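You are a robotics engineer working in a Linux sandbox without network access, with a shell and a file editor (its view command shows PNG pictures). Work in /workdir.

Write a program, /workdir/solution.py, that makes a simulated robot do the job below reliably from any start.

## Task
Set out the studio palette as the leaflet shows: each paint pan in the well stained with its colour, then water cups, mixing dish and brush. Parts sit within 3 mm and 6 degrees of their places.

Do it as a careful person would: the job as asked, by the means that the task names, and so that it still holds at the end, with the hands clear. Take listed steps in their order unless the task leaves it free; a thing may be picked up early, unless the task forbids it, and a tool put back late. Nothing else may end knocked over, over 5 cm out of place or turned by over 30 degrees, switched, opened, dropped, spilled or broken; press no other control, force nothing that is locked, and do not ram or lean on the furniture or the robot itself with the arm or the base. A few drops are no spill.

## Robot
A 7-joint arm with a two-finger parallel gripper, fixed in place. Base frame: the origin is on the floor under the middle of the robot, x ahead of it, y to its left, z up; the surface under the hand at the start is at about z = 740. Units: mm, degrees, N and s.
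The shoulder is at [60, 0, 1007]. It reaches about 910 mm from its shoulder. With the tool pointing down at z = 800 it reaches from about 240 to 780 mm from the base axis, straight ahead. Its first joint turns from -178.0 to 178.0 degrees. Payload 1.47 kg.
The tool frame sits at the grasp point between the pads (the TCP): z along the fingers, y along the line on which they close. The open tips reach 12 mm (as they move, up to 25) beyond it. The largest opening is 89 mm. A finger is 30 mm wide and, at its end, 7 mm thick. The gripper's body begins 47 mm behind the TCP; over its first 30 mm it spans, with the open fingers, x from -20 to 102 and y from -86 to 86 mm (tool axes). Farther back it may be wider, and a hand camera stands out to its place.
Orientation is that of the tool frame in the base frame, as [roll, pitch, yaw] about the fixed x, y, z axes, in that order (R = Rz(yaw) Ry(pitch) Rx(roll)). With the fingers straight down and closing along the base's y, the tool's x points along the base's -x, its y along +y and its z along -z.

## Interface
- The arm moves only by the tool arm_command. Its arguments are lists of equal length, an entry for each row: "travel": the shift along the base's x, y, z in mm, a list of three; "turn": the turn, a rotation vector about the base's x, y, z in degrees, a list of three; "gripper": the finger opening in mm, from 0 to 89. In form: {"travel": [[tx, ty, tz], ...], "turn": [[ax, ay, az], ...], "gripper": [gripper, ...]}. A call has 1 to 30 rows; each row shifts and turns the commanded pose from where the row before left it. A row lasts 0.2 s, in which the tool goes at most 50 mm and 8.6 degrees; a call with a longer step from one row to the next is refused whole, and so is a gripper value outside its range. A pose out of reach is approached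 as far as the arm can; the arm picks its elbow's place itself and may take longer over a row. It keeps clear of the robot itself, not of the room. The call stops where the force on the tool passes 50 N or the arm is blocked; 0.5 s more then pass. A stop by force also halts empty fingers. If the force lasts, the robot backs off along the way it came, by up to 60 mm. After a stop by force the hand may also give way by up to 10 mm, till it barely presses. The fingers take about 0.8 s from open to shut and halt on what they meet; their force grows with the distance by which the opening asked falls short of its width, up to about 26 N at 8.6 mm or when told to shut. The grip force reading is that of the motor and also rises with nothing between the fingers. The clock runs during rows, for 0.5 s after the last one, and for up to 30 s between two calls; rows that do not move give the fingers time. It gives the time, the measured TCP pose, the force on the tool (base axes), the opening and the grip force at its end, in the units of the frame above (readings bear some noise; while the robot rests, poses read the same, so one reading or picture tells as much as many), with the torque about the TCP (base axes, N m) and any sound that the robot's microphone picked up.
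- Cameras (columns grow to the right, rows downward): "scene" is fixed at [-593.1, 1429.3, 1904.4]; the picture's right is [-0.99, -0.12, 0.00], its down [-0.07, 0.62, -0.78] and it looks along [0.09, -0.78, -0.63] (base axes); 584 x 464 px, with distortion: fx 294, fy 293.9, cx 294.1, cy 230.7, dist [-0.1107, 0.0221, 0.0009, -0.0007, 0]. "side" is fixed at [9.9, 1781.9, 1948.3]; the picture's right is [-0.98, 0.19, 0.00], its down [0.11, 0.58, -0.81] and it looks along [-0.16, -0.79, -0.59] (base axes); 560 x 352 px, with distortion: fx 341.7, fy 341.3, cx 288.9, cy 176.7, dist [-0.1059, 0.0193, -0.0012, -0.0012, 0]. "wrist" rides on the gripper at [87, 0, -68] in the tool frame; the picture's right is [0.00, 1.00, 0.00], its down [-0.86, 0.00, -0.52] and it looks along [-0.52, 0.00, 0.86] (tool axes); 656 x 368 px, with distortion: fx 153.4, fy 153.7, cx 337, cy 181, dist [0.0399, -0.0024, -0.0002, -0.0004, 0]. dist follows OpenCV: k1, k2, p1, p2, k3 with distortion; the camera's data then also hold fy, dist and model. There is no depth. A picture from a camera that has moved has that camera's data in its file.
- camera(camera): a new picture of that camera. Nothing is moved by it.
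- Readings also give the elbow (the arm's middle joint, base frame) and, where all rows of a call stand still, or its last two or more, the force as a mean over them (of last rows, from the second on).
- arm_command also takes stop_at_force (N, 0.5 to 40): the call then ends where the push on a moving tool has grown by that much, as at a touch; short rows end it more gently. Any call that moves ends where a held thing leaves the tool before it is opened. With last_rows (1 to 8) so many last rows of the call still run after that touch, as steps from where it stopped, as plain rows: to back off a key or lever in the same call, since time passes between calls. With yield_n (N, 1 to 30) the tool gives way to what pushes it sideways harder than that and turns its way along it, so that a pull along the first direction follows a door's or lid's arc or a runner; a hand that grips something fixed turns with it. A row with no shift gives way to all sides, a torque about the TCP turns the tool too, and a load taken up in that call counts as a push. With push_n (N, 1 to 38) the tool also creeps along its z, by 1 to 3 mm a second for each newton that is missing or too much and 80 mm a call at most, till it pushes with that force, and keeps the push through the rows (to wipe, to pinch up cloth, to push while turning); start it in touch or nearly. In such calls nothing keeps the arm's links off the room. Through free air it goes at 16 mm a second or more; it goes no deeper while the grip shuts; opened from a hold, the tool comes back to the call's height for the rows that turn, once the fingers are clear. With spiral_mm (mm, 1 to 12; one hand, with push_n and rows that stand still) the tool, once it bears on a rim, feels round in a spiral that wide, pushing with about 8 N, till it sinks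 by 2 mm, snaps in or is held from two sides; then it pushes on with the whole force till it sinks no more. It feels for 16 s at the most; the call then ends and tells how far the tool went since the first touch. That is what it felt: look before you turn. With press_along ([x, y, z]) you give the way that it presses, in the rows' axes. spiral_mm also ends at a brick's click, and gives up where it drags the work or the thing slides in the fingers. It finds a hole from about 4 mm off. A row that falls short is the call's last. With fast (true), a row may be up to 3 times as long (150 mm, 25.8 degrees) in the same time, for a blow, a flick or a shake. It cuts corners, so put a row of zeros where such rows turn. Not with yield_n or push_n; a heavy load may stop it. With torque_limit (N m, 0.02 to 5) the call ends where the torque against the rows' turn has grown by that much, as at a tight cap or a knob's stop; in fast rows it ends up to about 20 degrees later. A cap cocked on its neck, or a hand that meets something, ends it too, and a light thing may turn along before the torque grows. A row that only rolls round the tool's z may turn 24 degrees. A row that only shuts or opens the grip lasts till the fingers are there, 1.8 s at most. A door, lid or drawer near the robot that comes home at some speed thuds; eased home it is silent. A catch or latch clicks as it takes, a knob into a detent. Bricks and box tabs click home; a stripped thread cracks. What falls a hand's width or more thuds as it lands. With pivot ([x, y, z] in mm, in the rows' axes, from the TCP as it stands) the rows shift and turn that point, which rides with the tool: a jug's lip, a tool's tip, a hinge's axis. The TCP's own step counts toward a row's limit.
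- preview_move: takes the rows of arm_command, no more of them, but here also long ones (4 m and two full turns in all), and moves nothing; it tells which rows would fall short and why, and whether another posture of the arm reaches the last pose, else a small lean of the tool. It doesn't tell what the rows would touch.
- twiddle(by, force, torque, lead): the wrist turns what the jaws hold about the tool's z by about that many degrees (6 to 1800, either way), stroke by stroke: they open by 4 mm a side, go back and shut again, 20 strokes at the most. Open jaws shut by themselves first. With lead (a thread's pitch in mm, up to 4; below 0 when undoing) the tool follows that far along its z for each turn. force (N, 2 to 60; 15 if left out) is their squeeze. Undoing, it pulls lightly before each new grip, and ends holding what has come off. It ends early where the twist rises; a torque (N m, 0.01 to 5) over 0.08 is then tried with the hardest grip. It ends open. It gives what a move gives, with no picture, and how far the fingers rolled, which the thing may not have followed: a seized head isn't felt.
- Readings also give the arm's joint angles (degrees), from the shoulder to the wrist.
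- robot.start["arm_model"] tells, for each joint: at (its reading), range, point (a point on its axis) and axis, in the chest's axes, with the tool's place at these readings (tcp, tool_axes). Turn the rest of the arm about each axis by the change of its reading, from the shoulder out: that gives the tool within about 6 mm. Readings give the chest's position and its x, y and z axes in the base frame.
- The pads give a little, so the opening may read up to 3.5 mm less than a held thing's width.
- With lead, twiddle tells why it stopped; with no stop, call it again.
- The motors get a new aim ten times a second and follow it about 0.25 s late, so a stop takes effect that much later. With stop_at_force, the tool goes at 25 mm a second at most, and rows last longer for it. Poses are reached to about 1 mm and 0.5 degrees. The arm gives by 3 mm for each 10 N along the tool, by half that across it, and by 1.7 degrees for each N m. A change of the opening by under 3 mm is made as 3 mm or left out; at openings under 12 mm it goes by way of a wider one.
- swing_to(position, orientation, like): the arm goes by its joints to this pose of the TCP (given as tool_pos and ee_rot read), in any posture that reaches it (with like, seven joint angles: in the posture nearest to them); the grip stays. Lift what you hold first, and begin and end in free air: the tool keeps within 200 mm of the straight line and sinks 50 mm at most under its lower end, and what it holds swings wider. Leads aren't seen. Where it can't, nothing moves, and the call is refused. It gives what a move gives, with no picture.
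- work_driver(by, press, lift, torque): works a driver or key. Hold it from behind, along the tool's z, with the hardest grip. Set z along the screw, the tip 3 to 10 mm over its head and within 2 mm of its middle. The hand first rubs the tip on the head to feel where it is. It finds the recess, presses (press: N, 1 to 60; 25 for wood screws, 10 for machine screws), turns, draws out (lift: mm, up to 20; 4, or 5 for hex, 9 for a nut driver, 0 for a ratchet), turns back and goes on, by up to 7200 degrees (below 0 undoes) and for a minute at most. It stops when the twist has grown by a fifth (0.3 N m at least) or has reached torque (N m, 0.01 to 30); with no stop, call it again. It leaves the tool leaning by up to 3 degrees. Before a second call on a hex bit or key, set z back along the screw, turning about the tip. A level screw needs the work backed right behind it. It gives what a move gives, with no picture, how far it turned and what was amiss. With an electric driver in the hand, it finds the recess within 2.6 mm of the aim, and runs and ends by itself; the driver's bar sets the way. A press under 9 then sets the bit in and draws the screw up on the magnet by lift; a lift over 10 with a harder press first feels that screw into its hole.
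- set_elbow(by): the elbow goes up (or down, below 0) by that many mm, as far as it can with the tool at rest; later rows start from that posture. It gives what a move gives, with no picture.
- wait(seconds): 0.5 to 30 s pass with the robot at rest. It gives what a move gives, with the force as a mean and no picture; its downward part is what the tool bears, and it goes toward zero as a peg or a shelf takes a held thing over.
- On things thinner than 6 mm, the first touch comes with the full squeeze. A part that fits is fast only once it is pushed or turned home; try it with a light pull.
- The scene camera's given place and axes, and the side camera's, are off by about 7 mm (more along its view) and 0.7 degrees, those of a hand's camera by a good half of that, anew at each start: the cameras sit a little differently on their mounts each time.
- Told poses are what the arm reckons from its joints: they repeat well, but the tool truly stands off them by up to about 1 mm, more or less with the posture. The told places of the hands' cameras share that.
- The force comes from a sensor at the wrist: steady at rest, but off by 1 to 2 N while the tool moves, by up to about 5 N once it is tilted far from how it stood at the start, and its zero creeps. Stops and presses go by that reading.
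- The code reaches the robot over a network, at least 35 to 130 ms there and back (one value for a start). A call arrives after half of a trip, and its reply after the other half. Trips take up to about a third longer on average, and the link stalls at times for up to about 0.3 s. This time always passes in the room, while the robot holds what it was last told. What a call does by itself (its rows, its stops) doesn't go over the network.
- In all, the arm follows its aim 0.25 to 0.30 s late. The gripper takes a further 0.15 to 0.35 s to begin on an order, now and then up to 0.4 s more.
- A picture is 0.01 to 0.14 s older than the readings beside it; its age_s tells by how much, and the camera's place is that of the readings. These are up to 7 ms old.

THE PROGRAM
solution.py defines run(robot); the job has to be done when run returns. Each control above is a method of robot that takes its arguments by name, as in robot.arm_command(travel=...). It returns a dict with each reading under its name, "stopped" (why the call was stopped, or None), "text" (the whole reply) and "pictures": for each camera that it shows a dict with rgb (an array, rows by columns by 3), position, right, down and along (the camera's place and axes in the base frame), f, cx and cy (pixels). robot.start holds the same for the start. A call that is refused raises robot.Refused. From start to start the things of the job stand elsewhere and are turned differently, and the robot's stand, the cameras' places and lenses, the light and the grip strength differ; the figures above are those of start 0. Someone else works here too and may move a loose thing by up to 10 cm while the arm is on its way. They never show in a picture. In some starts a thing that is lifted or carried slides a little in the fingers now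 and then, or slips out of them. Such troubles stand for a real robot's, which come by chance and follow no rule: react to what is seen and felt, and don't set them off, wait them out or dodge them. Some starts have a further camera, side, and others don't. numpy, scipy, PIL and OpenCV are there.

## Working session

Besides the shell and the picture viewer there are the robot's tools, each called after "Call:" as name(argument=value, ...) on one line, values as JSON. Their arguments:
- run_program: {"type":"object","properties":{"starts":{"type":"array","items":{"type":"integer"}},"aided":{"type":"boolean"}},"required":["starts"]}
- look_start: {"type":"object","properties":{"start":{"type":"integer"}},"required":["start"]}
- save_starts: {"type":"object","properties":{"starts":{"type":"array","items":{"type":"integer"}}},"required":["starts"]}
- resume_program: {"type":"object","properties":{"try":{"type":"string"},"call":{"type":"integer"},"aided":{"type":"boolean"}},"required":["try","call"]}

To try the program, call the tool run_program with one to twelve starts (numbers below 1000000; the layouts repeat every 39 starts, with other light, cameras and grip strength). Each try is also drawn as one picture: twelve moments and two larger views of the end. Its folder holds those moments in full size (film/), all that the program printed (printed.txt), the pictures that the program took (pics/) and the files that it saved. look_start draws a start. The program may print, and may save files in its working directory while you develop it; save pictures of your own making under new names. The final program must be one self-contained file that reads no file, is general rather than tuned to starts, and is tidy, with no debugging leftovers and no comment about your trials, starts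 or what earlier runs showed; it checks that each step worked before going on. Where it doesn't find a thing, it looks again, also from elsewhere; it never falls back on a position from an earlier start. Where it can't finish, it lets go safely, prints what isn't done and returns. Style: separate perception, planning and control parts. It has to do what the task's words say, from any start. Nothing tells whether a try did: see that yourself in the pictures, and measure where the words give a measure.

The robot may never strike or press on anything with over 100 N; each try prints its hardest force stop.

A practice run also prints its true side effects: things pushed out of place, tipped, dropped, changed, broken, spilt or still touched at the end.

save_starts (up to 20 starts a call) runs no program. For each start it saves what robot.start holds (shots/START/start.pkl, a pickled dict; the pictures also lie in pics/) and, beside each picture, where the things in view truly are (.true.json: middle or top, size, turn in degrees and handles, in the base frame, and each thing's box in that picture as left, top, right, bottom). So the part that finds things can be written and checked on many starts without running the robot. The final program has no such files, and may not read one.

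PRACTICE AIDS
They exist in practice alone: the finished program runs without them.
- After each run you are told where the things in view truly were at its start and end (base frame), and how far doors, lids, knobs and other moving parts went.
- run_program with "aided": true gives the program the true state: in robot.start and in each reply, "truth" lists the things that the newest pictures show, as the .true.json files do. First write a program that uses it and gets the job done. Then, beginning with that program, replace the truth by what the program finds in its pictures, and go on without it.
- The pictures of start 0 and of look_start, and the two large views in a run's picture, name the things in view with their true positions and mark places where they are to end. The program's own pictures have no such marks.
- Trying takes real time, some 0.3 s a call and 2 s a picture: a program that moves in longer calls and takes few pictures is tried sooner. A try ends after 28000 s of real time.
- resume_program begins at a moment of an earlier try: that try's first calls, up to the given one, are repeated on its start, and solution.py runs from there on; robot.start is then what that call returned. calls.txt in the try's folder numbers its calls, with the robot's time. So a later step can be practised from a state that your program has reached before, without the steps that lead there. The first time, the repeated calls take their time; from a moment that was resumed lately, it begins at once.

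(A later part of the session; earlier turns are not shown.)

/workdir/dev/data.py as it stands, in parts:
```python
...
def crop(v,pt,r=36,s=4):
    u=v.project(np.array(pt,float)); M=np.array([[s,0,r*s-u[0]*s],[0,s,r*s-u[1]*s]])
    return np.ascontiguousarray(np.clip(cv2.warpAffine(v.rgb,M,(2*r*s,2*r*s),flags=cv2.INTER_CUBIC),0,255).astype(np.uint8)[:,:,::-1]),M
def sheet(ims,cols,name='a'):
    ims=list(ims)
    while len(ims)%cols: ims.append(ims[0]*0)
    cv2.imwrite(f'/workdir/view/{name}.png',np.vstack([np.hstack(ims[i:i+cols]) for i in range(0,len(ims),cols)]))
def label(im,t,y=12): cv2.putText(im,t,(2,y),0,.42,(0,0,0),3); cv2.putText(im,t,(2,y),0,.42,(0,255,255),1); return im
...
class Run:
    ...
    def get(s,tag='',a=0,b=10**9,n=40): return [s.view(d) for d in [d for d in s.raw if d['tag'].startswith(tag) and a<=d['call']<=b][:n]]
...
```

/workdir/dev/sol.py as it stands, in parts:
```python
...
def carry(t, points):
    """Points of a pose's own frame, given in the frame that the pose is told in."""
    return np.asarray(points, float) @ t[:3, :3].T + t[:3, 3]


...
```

```bash
cd /workdir; cat dev/lg.sh; cat dev/data.py | head -60; cat dev/v2.py
```

```text
#!/bin/bash
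# lg.sh run from to : compact log between two call numbers
python3 - "$@" <<'P'
import sys,re
r,a,b=sys.argv[1],int(sys.argv[2]),int(sys.argv[3]); n=0
for l in open('/workdir/runs/'+r+'/log.txt'):
    m=re.match(r'  #(\d+)',l)
    if m: n=int(m[1])
    if a<=n<=b:
        l=re.sub(r' q \[[^\]]*\]','',l) if len(sys.argv)<5 else l
        l=re.sub(r' \d+s arm_c','',l); l=re.sub(r'stopped in row (\d+): the force on the tool changed.*',r'STOP\1',l); l=l.replace("{'stop_at_force': ",'sf').replace(', ',' ').replace('mean force','mF')
        print(l.rstrip()[:190])
P
from sol import *
import sol, pickle, glob, time
np.set_printoptions(suppress=True,linewidth=200)
def shots(run,mount=None):
    if mount is None:
        d=pickle.load(open(run+'/shots.pkl','rb')); mount=Mount(d,reading_pose(d)); c=cal(run); mount.error=c['err']; mount.place=c.get('place',mount.place)
    out=[]
    with open(run+'/shots.pkl','rb') as f:
        while True:
            try: d=pickle.load(f)
            except EOFError: break
            d['rgb']=cv2.imdecode(d['rgb'],1)
            v=View(d,reading_pose(d),d['width'],mount); v.tag=d['tag']; v.truth=d['truth']; v.call=d['call']; out.append(v)
    return out
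def cal(run): return pickle.load(open(run+'/cal.pkl','rb'))
def crop(v,pt,r=36,s=4):
    u=v.project(np.array(pt,float)); M=np.array([[s,0,r*s-u[0]*s],[0,s,r*s-u[1]*s]])
    return np.ascontiguousarray(np.clip(cv2.warpAffine(v.rgb,M,(2*r*s,2*r*s),flags=cv2.INTER_CUBIC),0,255).astype(np.uint8)[:,:,::-1]),M
def sheet(ims,cols,name='a'):
    ims=list(ims)
    while len(ims)%cols: ims.append(ims[0]*0)
    cv2.imwrite(f'/workdir/view/{name}.png',np.vstack([np.hstack(ims[i:i+cols]) for i in range(0,len(ims),cols)]))
def label(im,t,y=12): cv2.putText(im,t,(2,y),0,.42,(0,0,0),3); cv2.putText(im,t,(2,y),0,.42,(0,255,255),1); return im
def ray(v,u):
    K=np.array([[v.focal[0],0,v.middle[0]],[0,v.focal[1],v.middle[1]],[0,0,1]])
    x=cv2.undistortPointsIter(np.array([[u]],float),K,np.array(v.distortion,float),None,None,(3,50,1e-6))[0,0]
    return unit(v.camera[:3,:3]@np.r_[x,1])
def uncrop(M,p): return (np.array(p,float)-M[:,2])/M[0,0]
def onz(v,u,z): d=ray(v,u); return v.eye+d*(z-v.eye[2])/d[2]
def tri(obs):
    A=np.zeros((3,3));b=np.zeros(3)
    for v,u in obs: d=ray(v,u); Q=np.eye(3)-np.outer(d,d); A+=Q; b+=Q@v.eye
    return np.linalg.solve(A,b)

def draw(im,M,v,part,col=None):
    S=part.shape; w=S.weights_from(carry(inverse(part.pose),v.eye),part.pose[2,:3]); i=np.nonzero(w)[0]
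    for k,u in zip(i,v.project(carry(part.pose,S.points[i]))):
        p=M@np.r_[u,1]; cv2.circle(im,(int(p[0]*4),int(p[1]*4)),4,col or [(0,0,255),(0,255,0),(255,255,0)][S.looks[k]],-1,8,2)
    return im
def sname(s): return 'white' if s is WHITE_PAN else s.kind
def nms(parts):
    out=[]
    for p in parts:
        if not any(p.overlaps(o) for o in out): out.append(p)
    return out
def truth_pose(v,name):
    for t in v.truth or []:
        if t['name'].startswith(name): return t
class Run:
    def __init__(s,name):
        s.dir=name if '/' in name else '/workdir/runs/'+name; s.name=s.dir.split('/')[-1]; s.cal=cal(s.dir); s.raw=[]
        with open(s.dir+'/shots.pkl','rb') as f:
            while True:
                try: s.raw.append(pickle.load(f))
                except EOFError: break
        s.mount=Mount(s.raw[0],reading_pose(s.raw[0])); s.mount.error=s.cal['err']; s.mount.place=s.cal.get('place',s.mount.place); s.P=s.cal['P']; s.F=s.cal.get('frame',s.P); s._g=None
    def view(s,d):
        d=dict(d); d['rgb']=cv2.imdecode(d['rgb'],1); v=View(d,reading_pose(d),d['width'],s.mount); v.tag=d['tag']; v.truth=d['truth']; v.call=d['call']; return v
    def get(s,tag='',a=0,b=10**9,n=40): return [s.view(d) for d in [d for d in s.raw if d['tag'].startswith(tag) and a<=d['call']<=b][:n]]
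    def first(s): return [s.view(d) for d in s.raw[:30] if d['tag'] in('find_palette:','survey:')][:23]
from data import *
import sys
ims=[]
for R in runs(sys.argv[1]):
    vs=[R.view(d) for d in R.raw[-4:]]; P=R.P
    v=best_views(vs,carry(P,(64,0,20)),1,True)[0]; ims.append(label(crop(v,carry(P,(64,0,15)),40,4)[0],R.name))
    g=level_grid(P,(-160,-140),(160,115),8,1.)[::-1]; v=best_views(vs,carry(P,(0,-114,10)),1)[0]
    im=np.clip(v.flattened(level_grid(P,(-120,-170),(120,70),10.9,.75)[::-1])[0],0,255).astype(np.uint8)[:,:,::-1]; ims.append(np.ascontiguousarray(im))
sheet(ims,4)
```

```bash
cd /workdir; dev/lg.sh 026_start42 1368 1425 | grep -v "off \|palette_nearby\|lay_palette" | cut -c1-220 | head -110
```

```text
  #1369 4  [373.2 414.9 827.8] [-179.9 -0.9 135.3] F [0.7 -0.1 0.9] w 10.8 28.4
  #1370 3  [281.6 324.5 827.7] [-180.0 -0.4 135.3] F [0.6 0.0 1.4] w 20.8 0.1
  #1371 1  [281.7 325.5 827.6] [179.9 -0.1 134.9] F [0.7 -0.4 1.2] w 0.0 22.8 mF: [0.72 -0.39 1.22]
FORCED DROP brush [  -1. -115.   64.]
!!! put_home TROUBLE the arm was stopped on its way
!! bring_home TROUBLE the arm was stopped on its way
>> free_the_hand [brush] #1371 2439s
  #1372 1  [281.7 325.5 827.6] [179.9 -0.1 134.9] F [0.6 -0.5 1.3] w 20.1 0.2 mF: [0.69 -0.44 1.25]
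  #1373 3  [281.3 325.5 840.5] [179.9 -0.1 134.9] F [0.8 0.1 0.8] w 20.1 0.1
  #1374 1  [281.2 325.1 861.9] [179.9 -0.1 134.9] F [0.5 0.1 0.9] w 20.1 0.0
<< free_the_hand None
>> bring_home [brush] #1374 2441s
<<< clear_the_way False
>>> seek [brush <brush [0.2 -115.5 8.3] tilt 90 yaw 135 s0.00>] #1374 2441s
>>>> look_closely [brush <brush [0.2 -115.5 8.3] tilt 90 yaw 135 s0.00>] #1374 2441s
  #1376 4  [282.4 326.8 849.8] [180.0 -0.1 105.7] F [0.3 -0.3 1.5] w 88.7 0.0
  #1377 shot 345 seek:brush
  #1379 14  [283.5 325.0 850.0] [-179.9 -0.2 5.6] F [0.5 -0.3 1.2] w 88.7 0.1
  #1380 shot 346 seek:brush
<<<<< confirmed None best <brush [0.2 -116.5 8.2] tilt 90 yaw 88 s0.03>
<<<<< candidates []
<<<< look_closely [None [V V]]
  #1382 5  [296.5 317.5 874.2] [-179.7 -0.1 -29.2] F [0.1 -0.1 1.3] w 88.7 0.1
  #1383 shot 347 seek:brush
  #1385 12  [275.5 316.8 875.7] [179.8 -15.1 55.9] F [0.3 0.0 1.2] w 88.7 0.1
  #1386 shot 348 seek:brush
  #1388 12  [269.3 335.5 874.9] [179.8 0.0 140.6] F [0.6 -0.2 1.2] w 88.7 0.0
  #1389 shot 349 seek:brush
<<<< candidates [<brush [-4.7 -46.7 7.9] tilt 89 yaw 75 s0.60>]
>>>> look_closely [brush <brush [-4.7 -46.7 7.9] tilt 89 yaw 75 s0.60>] #1389 2478s
  #1391 5  [327.4 379.0 848.9] [-179.7 0.0 104.8] F [-0.2 -0.1 1.3] w 88.7 0.1
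  #1392 shot 350 seek:brush
  #1394 14  [328.8 377.9 849.5] [179.9 0.0 4.7] F [0.3 -0.3 1.3] w 88.7 0.1
  #1395 shot 351 seek:brush
<<<<< confirmed <brush [-4.5 -45.9 10.4] tilt 85 yaw 48 s0.53> best <brush [-4.5 -45.9 10.4] tilt 85 yaw 48 s0.53>
<<<< look_closely [<brush [-4.5 -45.9 10.4] tilt 85 yaw 48 s0.53> [V V]]
<<< seek [<brush [-4.5 -45.9 10.4] tilt 85 yaw 48 s0.53> [V V]]
<<< is_home False
>>> pick [brush <brush [-4.5 -45.9 10.4] tilt 85 yaw 0 s0.53> [V V]] #1395 2489s
  #1397 19  [337.6 369.0 834.1] [-179.8 4.4 135.5] F [0.4 0.0 1.7] w 16.1 0.0
  #1398 shot 352 pick:brush
>>>> take [<brush [-4.2 -45.8 10.4] tilt 85 yaw -0 s0.47> [-24.6 0.0 18.0] 10.80] #1398 2498s
  #1399 1  [338.3 367.5 828.4] [-179.8 4.4 134.8] F [0.2 0.1 1.4] w 16.1 0.2
  #1400 8 sf4} [339.8 365.7 800.2] [-179.8 4.4 134.9] F [0.5 -0.2 1.7] w 16.1 0.1
  #1401 1  [339.1 366.2 800.3] [-179.8 4.3 134.9] F [0.6 -0.5 1.6] w 0.0 22.9 mF: [0.48 -0.38 1.51]
!!!! take TROUBLE the part is not in the fingers
!!! pick TROUBLE the part is not in the fingers
!! bring_home TROUBLE the part is not in the fingers
>> free_the_hand [brush] #1401 2502s
  #1402 1  [339.7 365.6 800.2] [-179.8 4.3 134.9] F [0.6 -0.2 1.4] w 20.1 0.0 mF: [0.53 -0.25 1.49]
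  #1403 3  [339.3 366.3 811.9] [-179.8 4.3 134.9] F [0.7 -0.3 1.1] w 20.1 0.1
  #1404 1  [339.1 365.7 833.7] [-179.8 4.3 134.9] F [0.1 -0.6 1.2] w 20.1 0.0
<< free_the_hand None
>> bring_home [brush] #1404 2505s
<<< clear_the_way False
>>> seek [brush <brush [-5.1 -46.2 24.6] tilt 86 yaw -3 s0.00>] #1404 2505s
>>>> look_closely [brush <brush [-5.1 -46.2 24.6] tilt 86 yaw -3 s0.00>] #1404 2505s
  #1406 5  [326.9 379.7 866.3] [179.9 0.2 104.6] F [0.3 -0.2 0.7] w 88.7 0.1
  #1407 shot 353 seek:brush
  #1409 14  [328.3 377.6 866.9] [179.9 -0.2 4.9] F [0.3 0.0 1.1] w 88.7 0.0
  #1410 shot 354 seek:brush
<<<<< confirmed None best <brush [-3.6 -48.7 24.5] tilt 95 yaw 192 s0.18>
<<<<< candidates [<brush [-4.6 -45.7 11.1] tilt 85 yaw 3 s0.54>]
  #1412 1  [329.0 378.1 853.5] [179.9 -0.2 5.0] F [0.5 0.2 1.4] w 88.7 0.0
  #1413 shot 355 seek:brush
  #1415 14  [327.8 379.2 852.9] [180.0 0.1 104.7] F [0.4 -0.6 1.1] w 88.7 0.1
  #1416 shot 356 seek:brush
<<<<< confirmed <brush [-4.5 -45.9 10.7] tilt 85 yaw -31 s0.56> best <brush [-4.5 -45.9 10.7] tilt 85 yaw -31 s0.56>
<<<< look_closely [<brush [-4.5 -45.9 10.7] tilt 85 yaw -31 s0.56> [V V V V]]
<<< seek [<brush [-4.5 -45.9 10.7] tilt 85 yaw -31 s0.56> [V V V V]]
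<<< is_home False
>>> pick [brush <brush [-4.5 -45.9 10.7] tilt 85 yaw 0 s0.56> [V V V V]] #1416 2518s
  #1418 6  [337.4 368.2 834.1] [-179.9 4.6 135.3] F [0.4 -0.3 1.4] w 16.1 0.1
  #1419 shot 357 pick:brush
>>>> take [<brush [-4.4 -45.9 10.7] tilt 85 yaw -0 s0.51> [-24.6 0.0 18.0] 10.80] #1419 2526s
  #1420 1  [337.6 367.4 827.9] [-179.9 4.6 134.7] F [0.2 0.2 1.5] w 16.1 0.0
  #1421 8 sf4} [339.1 366.0 799.7] [-179.9 4.6 134.7] F [0.3 -0.3 1.3] w 16.1 0.1
  #1422 1  [339.2 365.7 800.3] [-179.9 4.6 134.7] F [0.4 -0.3 1.5] w 0.0 21.4 mF: [0.32 -0.24 1.35]
!!!! take TROUBLE the part is not in the fingers
!!! pick TROUBLE the part is not in the fingers
!! bring_home TROUBLE the part is not in the fingers
>> free_the_hand [brush] #1422 2529s
  #1423 1  [339.2 365.7 800.2] [-179.9 4.6 134.7] F [0.3 -0.1 1.0] w 20.1 0.1 mF: [0.32 -0.18 1.14]
  #1424 3  [339.4 365.7 812.0] [-179.9 4.5 134.7] F [0.6 -0.2 0.9] w 20.1 0.0
  #1425 1  [339.4 366.2 834.6] [180.0 4.5 134.7] F [0.8 0.2 1.4] w 20.1 0.1
<< free_the_hand None
>> bring_home [brush] #1425 2534s
<<< clear_the_way False
>>> seek [brush <brush [-4.1 -46.4 15.5] tilt 85 yaw -1 s0.00>] #1425 2534s
>>>> look_closely [brush <brush [-4.1 -46.4 15.5] tilt 85 yaw -1 s0.00>] #1425 2534s
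```

```bash
cd /workdir; export OMP_NUM_THREADS=1; cat > dev/v8.py <<'E'
from data import *
import sys
# usage: run call x y z [r]  (palette coordinates) ...
a=sys.argv[1:]; ims=[]
for spec in a:
    r,c0,c1,x,y,z,rad=spec.split(','); R=Run(r)
    for v in R.get('',int(c0),int(c1),3):
        rad_=int(rad); im=crop(v,carry(R.F,(float(x),float(y),float(z))),rad_,160/rad_ if False else 160//rad_)[0]
        ims.append(label(cv2.resize(im,(320,320)),'%s #%d'%(r[4:],v.call)))
sheet(ims,4)
E
cd dev; python3 v8.py 026_start42,1392,1398,-4,-46,10,80; for s in 56 43 71; do grep -n "confirmed <\|<<< seek" ../runs/026_start$s/log.txt | tail -n 2 | cut -c1-200; done; ./lg.sh 026_start56 765 795 | grep -v "off \|palette_nearby\|lay_palette" | cut -c1-200
```

```text
2996:<<<<< confirmed <cup [-235.8, -89.7, 4.0] tilt 0 yaw 100 s0.40> best <cup [-235.8, -89.7, 4.0] tilt 0 yaw 100 s0.40>
2998:<<< seek [<cup [-235.8, -89.7, 4.0] tilt 0 yaw 100 s0.40> [V V]] 
2454:<<<<< confirmed <dish [-29.5, -0.3, 8.0] tilt 0 yaw 180 s0.67> best <dish [-29.5, -0.3, 8.0] tilt 0 yaw 180 s0.67>
2456:<<< seek [<dish [-29.5, -0.3, 8.0] tilt 0 yaw 180 s0.67> [V V]] 
2973:<<<<< confirmed <brush [-3.4, 111.5, -7.6] tilt 90 yaw -91 s0.49> best <brush [-3.4, 111.5, -7.6] tilt 90 yaw -91 s0.49>
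2975:<<< seek [<brush [-3.4, 111.5, -7.6] tilt 90 yaw -91 s0.49> [V V]] 
  #765 shot 191 pick:second cup
>>>> take [<cup [297.4 116.0 4.0] tilt 0 yaw 45 s0.44> [0.0 0.0 18.6] 38.00] #765 1890s
  #766 1  [621.6 242.8 815.3] [180.0 0.3 30.2] F [-0.5 0.3 -0.1] w 47.2 0.1
  #767 8 sf4} [621.5 242.9 787.1] [180.0 0.3 30.2] F [-0.3 0.1 0.0] w 47.2 0.1
  #768 1  [621.5 242.9 787.2] [180.0 0.3 30.2] F [-0.2 -0.1 0.4] w 37.2 27.5 mF: [-0.31 0.21 0.16]
  #769 3  [621.0 243.1 807.2] [180.0 0.3 30.2] F [-0.5 0.0 -0.5] w 37.2 27.6
<<<< take None [0.2 0.0 18.5]
<<< pick <plan 2.0 w38+9 tz[0.0 0.0 -1.0] home>
>>> put_home [second cup <plan 2.0 w38+9 tz[0.0 0.0 -1.0] home>] #769 1898s
  #771 6  [432.8 290.7 838.8] [179.9 0.0 51.1] F [-0.5 0.1 -0.2] w 37.2 28.0
  #772 3  [357.6 310.2 808.1] [179.9 0.1 60.2] F [-0.6 0.2 -0.1] w 48.4 0.1
  #773 1  [357.3 309.4 808.5] [179.9 0.0 60.1] F [-0.3 0.1 0.4] w 38.0 28.0 mF: [-0.34 0.16 0.25]
FORCED DROP second cup [ 64. -24.  44.]
!!! put_home TROUBLE the arm was stopped on its way
!! bring_home TROUBLE the arm was stopped on its way
>> free_the_hand [second cup] #773 1904s
>>> set_down [second cup [491.3 209.2 787.1]] #773 1904s
  #775 7  [492.1 208.6 817.1] [-179.9 0.2 26.1] F [-0.4 0.1 -0.1] w 38.0 28.0
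  #776 13 sf3} [492.0 209.1 802.4] [-179.9 0.1 26.2] F [-0.7 0.3 0.4] w 38.0 27.8 STOP5
!!! set_down TROUBLE something lies on that spot
>>> set_down [second cup [492.7 103.6 788.4]] #776 1909s
  #778 5  [492.8 103.4 818.6] [-179.9 5.2 13.4] F [-0.7 -0.3 -0.6] w 38.0 28.0
  #779 13 sf3} [493.5 103.5 803.8] [-180.0 5.1 13.4] F [0.2 0.1 0.7] w 38.0 27.2 STOP5
!!! set_down TROUBLE something lies on that spot
>>> set_down [second cup [99.2 473.3 788.4]] #779 1915s
  #781 15  [98.0 472.8 817.7] [179.9 -5.1 85.4] F [-0.1 0.2 0.0] w 38.0 27.8
  #782 13 sf3} [98.9 472.6 803.0] [179.9 -5.0 85.3] F [-0.3 0.4 -0.3] w 38.0 27.6 STOP5
!!! set_down TROUBLE something lies on that spot
  #783 30 sf3} [99.1 473.4 802.0] [179.9 -5.0 85.3] F [-0.3 0.1 -0.2] w 38.0 27.7 STOP2
  #784 1  [99.1 473.5 802.1] [179.9 -5.0 85.3] F [-0.4 0.0 0.0] w 46.8 0.0 mF: [-0.36 0.03 -0.01]
  #785 3  [99.9 472.5 814.4] [179.9 -5.1 85.3] F [0.0 0.0 0.0] w 46.8 0.0
  #786 1  [98.6 472.2 836.3] [179.9 -5.1 85.3] F [-0.1 0.0 -0.1] w 46.8 0.0
<< free_the_hand None
>> bring_home [second cup] #786 1926s
<<< clear_the_way False
>>> seek [second cup <cup [-235.2 -90.0 4.0] tilt 0 yaw 100 s0.00>] #786 1926s
>>>> look_closely [second cup <cup [-235.2 -90.0 4.0] tilt 0 yaw 100 s0.00>] #786 1926s
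  #788 7  [92.4 469.5 829.9] [179.9 0.2 35.2] F [-0.5 0.2 0.0] w 88.8 0.0
  #789 shot 192 seek:second cup
  #791 14  [105.9 468.6 829.5] [-179.9 0.3 135.5] F [-0.3 -0.1 0.0] w 88.8 0.0
  #792 shot 193 seek:second cup
<<<<< confirmed <cup [-235.2 -89.4 4.0] tilt 0 yaw 100 s0.43> best <cup [-235.2 -89.4 4.0] tilt 0 yaw 100 s0.43>
<<<< look_closely [<cup [-235.2 -89.4 4.0] tilt 0 yaw 100 s0.43> [V V]]
<<< seek [<cup [-235.2 -89.4 4.0] tilt 0 yaw 100 s0.43> [V V]]
<<< is_home False
>>> pick [second cup <cup [-235.2 -89.4 4.0] tilt 0 yaw 100 s0.43> [V V]] #792 1933s
<<< pick None
<<< clear_the_way False
<<< clear_the_way False
!! bring_home TROUBLE there is no way to grip it
>> free_the_hand [second cup] #792 1934s
<< free_the_hand None
>> survey [] #792 1934s
  #794 13  [106.8 391.8 859.2] [-180.0 -14.8 42.0] F [-0.6 0.3 0.1] w 88.8 0.1
  #795 shot 194 survey:second cup
```

View /workdir/view/a.png

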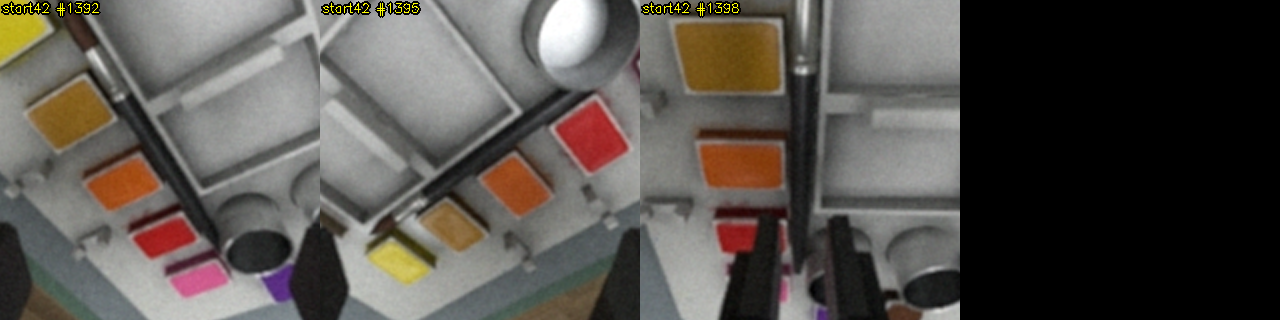

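```bash
cd /workdir/dev; export OMP_NUM_THREADS=1; F='^  #\|off \|palette_nearby\|lay_palette\|shot\|free_the_hand\|clear_the_way False'; ./lg.sh 026_start43 1330 1390 | grep -v "$F" | cut -c1-170 | head -50; echo ======; ./lg.sh 026_start97 755 1050 | grep -v "$F\|^=" | cut -c1-150 | head -70; grep -n "FORCED DROP" ../runs/026_start{97,54,43}/log.txt | grep cup
```

```text
>>>> take [<cup [140.7 61.7 18.9] tilt 90 yaw 243 s0.41> [-18.0 0.0 4.8] 38.00] #1331 3345s
<<<< take None [-0.4 0.0 18.5]
<<< pick <plan 4.1 w38+9 tz[0.97 -0.0 -0.26] stage lean 55>
>>> set_down [second cup [504.5 -184.6 783.5]] #1335 3351s
FORCED DROP second cup [155.  65.  91.]
!!! set_down TROUBLE the arm was stopped on its way
!! bring_home TROUBLE the arm was stopped on its way
>> bring_home [second cup] #1341 3357s
>>> seek [second cup <cup [155.4 61.2 20.6] tilt 82 yaw 7 s0.00>] #1341 3357s
>>>> look_closely [second cup <cup [155.4 61.2 20.6] tilt 82 yaw 7 s0.00>] #1341 3357s
<<<<< confirmed None best <cup [153.5 65.2 19.6] tilt 106 yaw 207 s0.10>
<<<<< candidates [<cup [140.7 76.2 24.4] tilt 85 yaw 242 s0.29>]
<<<<< confirmed <cup [141.0 76.2 22.6] tilt 82 yaw 243 s0.28> best <cup [141.0 76.2 22.6] tilt 82 yaw 243 s0.28>
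<<<< look_closely [<cup [141.0 76.2 22.6] tilt 82 yaw 243 s0.28> [V V V V V V]]
<<< seek [<cup [141.0 76.2 22.6] tilt 82 yaw 243 s0.28> [V V V V V V]]
<<< is_home False
>>> pick [second cup <cup [141.0 76.2 22.6] tilt 82 yaw 247 s0.28> [V V V V V V]] #1359 3374s
!!! pick TROUBLE the part has moved
!! bring_home TROUBLE the part has moved
>> bring_home [second cup] #1362 3377s
>>> seek [second cup <cup [141.0 76.2 22.6] tilt 82 yaw 247 s0.28>] #1362 3377s
>>>> look_closely [second cup <cup [141.0 76.2 22.6] tilt 82 yaw 247 s0.28>] #1362 3377s
<<<<< confirmed <cup [141.9 78.4 19.8] tilt 82 yaw 252 s0.30> best <cup [141.9 78.4 19.8] tilt 82 yaw 252 s0.30>
<<<< look_closely [<cup [141.9 78.4 19.8] tilt 82 yaw 252 s0.30> [V V V]]
<<< seek [<cup [141.9 78.4 19.8] tilt 82 yaw 252 s0.30> [V V V]]
<<< is_home False
>>> pick [second cup <cup [141.9 78.4 19.8] tilt 82 yaw 249 s0.30> [V V V]] #1373 3388s
!!! pick TROUBLE the part has moved
!! bring_home TROUBLE the part has moved
>> bring_home [second cup] #1376 3393s
>>> seek [second cup <cup [141.9 78.4 19.8] tilt 82 yaw 249 s0.30>] #1376 3393s
>>>> look_closely [second cup <cup [141.9 78.4 19.8] tilt 82 yaw 249 s0.30>] #1376 3393s
<<<<< confirmed <cup [141.5 78.7 17.9] tilt 80 yaw 242 s0.31> best <cup [141.5 78.7 17.9] tilt 80 yaw 242 s0.31>
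<<<< look_closely [<cup [141.5 78.7 17.9] tilt 80 yaw 242 s0.31> [V V V]]
<<< seek [<cup [141.5 78.7 17.9] tilt 80 yaw 242 s0.31> [V V V]]
<<< is_home False
>>> pick [second cup <cup [141.5 78.7 17.9] tilt 80 yaw 249 s0.31> [V V V]] #1385 3403s
!!! pick TROUBLE the part has moved
!! bring_home TROUBLE the part has moved
>> bring_home [second cup] #1388 3408s
>>> seek [second cup <cup [141.5 78.7 17.9] tilt 80 yaw 249 s0.31>] #1388 3408s
>>>> look_closely [second cup <cup [141.5 78.7 17.9] tilt 80 yaw 249 s0.31>] #1388 3408s
======
<<<< take None [-0.4 0.0 19.0]
<<< pick <plan 4.1 w38+9 tz[0.97 -0.0 -0.26] stage lean 55>
>>> set_down [first cup [503.7 -186.6 783.9]] #758 1602s
FORCED DROP first cup [224. 166.  78.]
!!! set_down TROUBLE the arm was stopped on its way
!! bring_home TROUBLE the arm was stopped on its way
>> bring_home [first cup] #765 1609s
>>> seek [first cup <cup [229.6 162.3 8.9] tilt 75 yaw 9 s0.00>] #765 1609s
>>>> look_closely [first cup <cup [229.6 162.3 8.9] tilt 75 yaw 9 s0.00>] #765 1609s
<<<<< confirmed None best <cup [230.6 164.0 8.0] tilt 73 yaw 12 s0.05>
<<<<< candidates []
<<<< look_closely [None [V V V]]
<<<< candidates [<cup [125.0 47.0 16.3] tilt 96 yaw 94 s0.28> <cup [128.8 74.4 23.4] tilt 47 yaw 88 s0.24>]
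>>>> look_closely [first cup <cup [125.0 47.0 16.3] tilt 96 yaw 94 s0.28>] #783 1631s
<<<<< confirmed None best <cup [126.0 44.7 17.8] tilt 84 yaw 250 s0.21>
<<<<< candidates [<cup [130.6 30.4 32.4] tilt 100 yaw -87 s0.21>]
<<<<< confirmed None best <cup [130.7 30.7 32.2] tilt 101 yaw 268 s0.23>
<<<< look_closely [None [V V V V V V]]
>>>> look_closely [first cup <cup [128.8 74.4 23.4] tilt 47 yaw 88 s0.24>] #801 1654s
<<<<< confirmed None best <cup [130.3 78.0 26.5] tilt 134 yaw -90 s0.11>
<<<<< candidates [<cup [131.3 60.0 24.8] tilt 64 yaw 14 s0.26>]
<<<<< confirmed None best <cup [131.4 60.1 24.1] tilt 63 yaw 14 s0.16>
<<<< look_closely [None [V V V V V V]]
<<<< candidates [<cup [121.0 44.6 20.3] tilt 90 yaw 179 s0.29> <cup [241.4 226.8 -5.0] tilt 90 yaw 139 s0.18> <cup [102.8 87.9 29.0] tilt 70 yaw -83 s
>>>> look_closely [first cup <cup [121.0 44.6 20.3] tilt 90 yaw 179 s0.29>] #828 1688s
<<<<< confirmed None best <cup [123.1 42.7 25.4] tilt 96 yaw 78 s0.14>
<<<<< candidates [<cup [130.1 29.7 32.8] tilt 103 yaw -84 s0.22>]
<<<<< confirmed None best <cup [130.1 29.0 32.4] tilt 79 yaw 100 s0.23>
<<<< look_closely [None [V V V V V V]]
>>>> look_closely [first cup <cup [241.4 226.8 -5.0] tilt 90 yaw 139 s0.18>] #846 1713s
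<<<<< confirmed None best <cup [243.8 224.5 -5.0] tilt 90 yaw -39 s0.18>
<<<<< candidates [<cup [250.3 220.6 -5.0] tilt 90 yaw 6 s0.25>]
<<<<< confirmed None best <cup [250.9 219.6 -5.0] tilt 90 yaw 182 s0.20>
<<<< look_closely [None [V V V V V V]]
>>>> look_closely [first cup <cup [102.8 87.9 29.0] tilt 70 yaw -83 s0.29>] #864 1731s
<<<<< confirmed None best <cup [101.8 87.7 29.5] tilt 115 yaw 97 s0.13>
<<<<< candidates [<cup [90.4 81.9 28.0] tilt 90 yaw 91 s0.22>]
<<<<< confirmed None best <cup [89.8 81.9 28.0] tilt 90 yaw -84 s0.16>
<<<< look_closely [None [V V V V V V]]
<<< seek [None [V V V V V V]]
>>> survey [] #882 1754s
<<<< candidates [<dish [-264.7 53.7 2.0] tilt 0 yaw 184 s0.60>]
<<<< candidates [<brush [1.3 142.8 2.0] tilt 90 yaw 90 s0.53>]
<<<< candidates [<cup [340.3 214.0 -5.0] tilt 90 yaw 179 s0.28> <cup [414.7 154.2 -0.7] tilt 31 yaw 91 s0.21> <cup [-50.5 59.9 26.3] tilt 89 yaw 59 s0
>>>> look_closely [first cup <cup [340.8 213.5 -5.0] tilt 90 yaw 180 s0.29>] #927 1848s
<<<<< confirmed None best <cup [341.5 213.8 -5.0] tilt 90 yaw 180 s0.31>
<<<<< candidates [<cup [341.6 213.8 -5.0] tilt 90 yaw 1 s0.31>]
<<<<< confirmed <cup [339.8 212.9 -5.0] tilt 90 yaw 1 s0.33> best <cup [339.8 212.9 -5.0] tilt 90 yaw 1 s0.33>
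<<<< look_closely [<cup [339.8 212.9 -5.0] tilt 90 yaw 1 s0.33> [V V V V V V]]
>>>> look_closely [second cup <cup [414.7 154.2 -0.7] tilt 31 yaw 91 s0.21>] #946 1896s
<<<<< confirmed None best <cup [417.9 153.1 -4.6] tilt 30 yaw 92 s0.09>
<<<<< candidates []
<<<< look_closely [None [V V V]]
>>>> look_closely [second cup <cup [-50.5 59.9 26.3] tilt 89 yaw 59 s0.21>] #955 1907s
<<<<< confirmed None best <cup [-52.6 61.3 28.0] tilt 90 yaw 184 s0.13>
<<<<< candidates [<cup [-45.1 72.0 28.0] tilt 90 yaw -5 s0.26>]
<<<<< confirmed None best <cup [-44.7 72.2 28.0] tilt 90 yaw -5 s0.20>
<<<< look_closely [None [V V V V V V]]
>>>> look_closely [second cup <cup [32.5 125.9 9.7] tilt 69 yaw -84 s0.20>] #973 1926s
<<<<< confirmed None best <cup [32.0 125.4 9.3] tilt 69 yaw -83 s0.16>
<<<<< candidates []
<<<< look_closely [None [V V V]]
>>>> look_closely [second cup <cup [90.1 81.1 24.5] tilt 105 yaw -84 s0.22>] #982 1938s
<<<<< confirmed None best <cup [88.7 78.7 23.0] tilt 99 yaw 264 s0.23>
<<<<< candidates [<cup [89.9 77.5 31.8] tilt 89 yaw -53 s0.22>]
<<<<< confirmed None best <cup [88.9 77.0 28.0] tilt 90 yaw 89 s0.17>
<<<< look_closely [None [V V V V V V]]
<<< survey None
>>> seek [first cup <cup [339.8 212.9 -5.0] tilt 90 yaw 1 s0.33>] #1000 1961s
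>>>> look_closely [first cup <cup [339.8 212.9 -5.0] tilt 90 yaw 1 s0.33>] #1000 1961s
../runs/026_start97/log.txt:1275:FORCED DROP first cup [224. 166.  78.]
../runs/026_start43/log.txt:1643:FORCED DROP first cup [80. 29. 96.]
../runs/026_start43/log.txt:2012:FORCED DROP second cup [155.  65.  91.]
```

```bash
cd /workdir/dev; export OMP_NUM_THREADS=1; python3 v8.py 026_start97,784,792,125,47,15,40 026_start97,793,801,125,47,15,40 026_start43,1351,1361,141,76,20,40 026_start43,1363,1375,141,76,20,40 026_start71,1224,1229,0,112,-7,80 026_start71,1283,1288,0,112,-7,80
```

```text
(no output)
```

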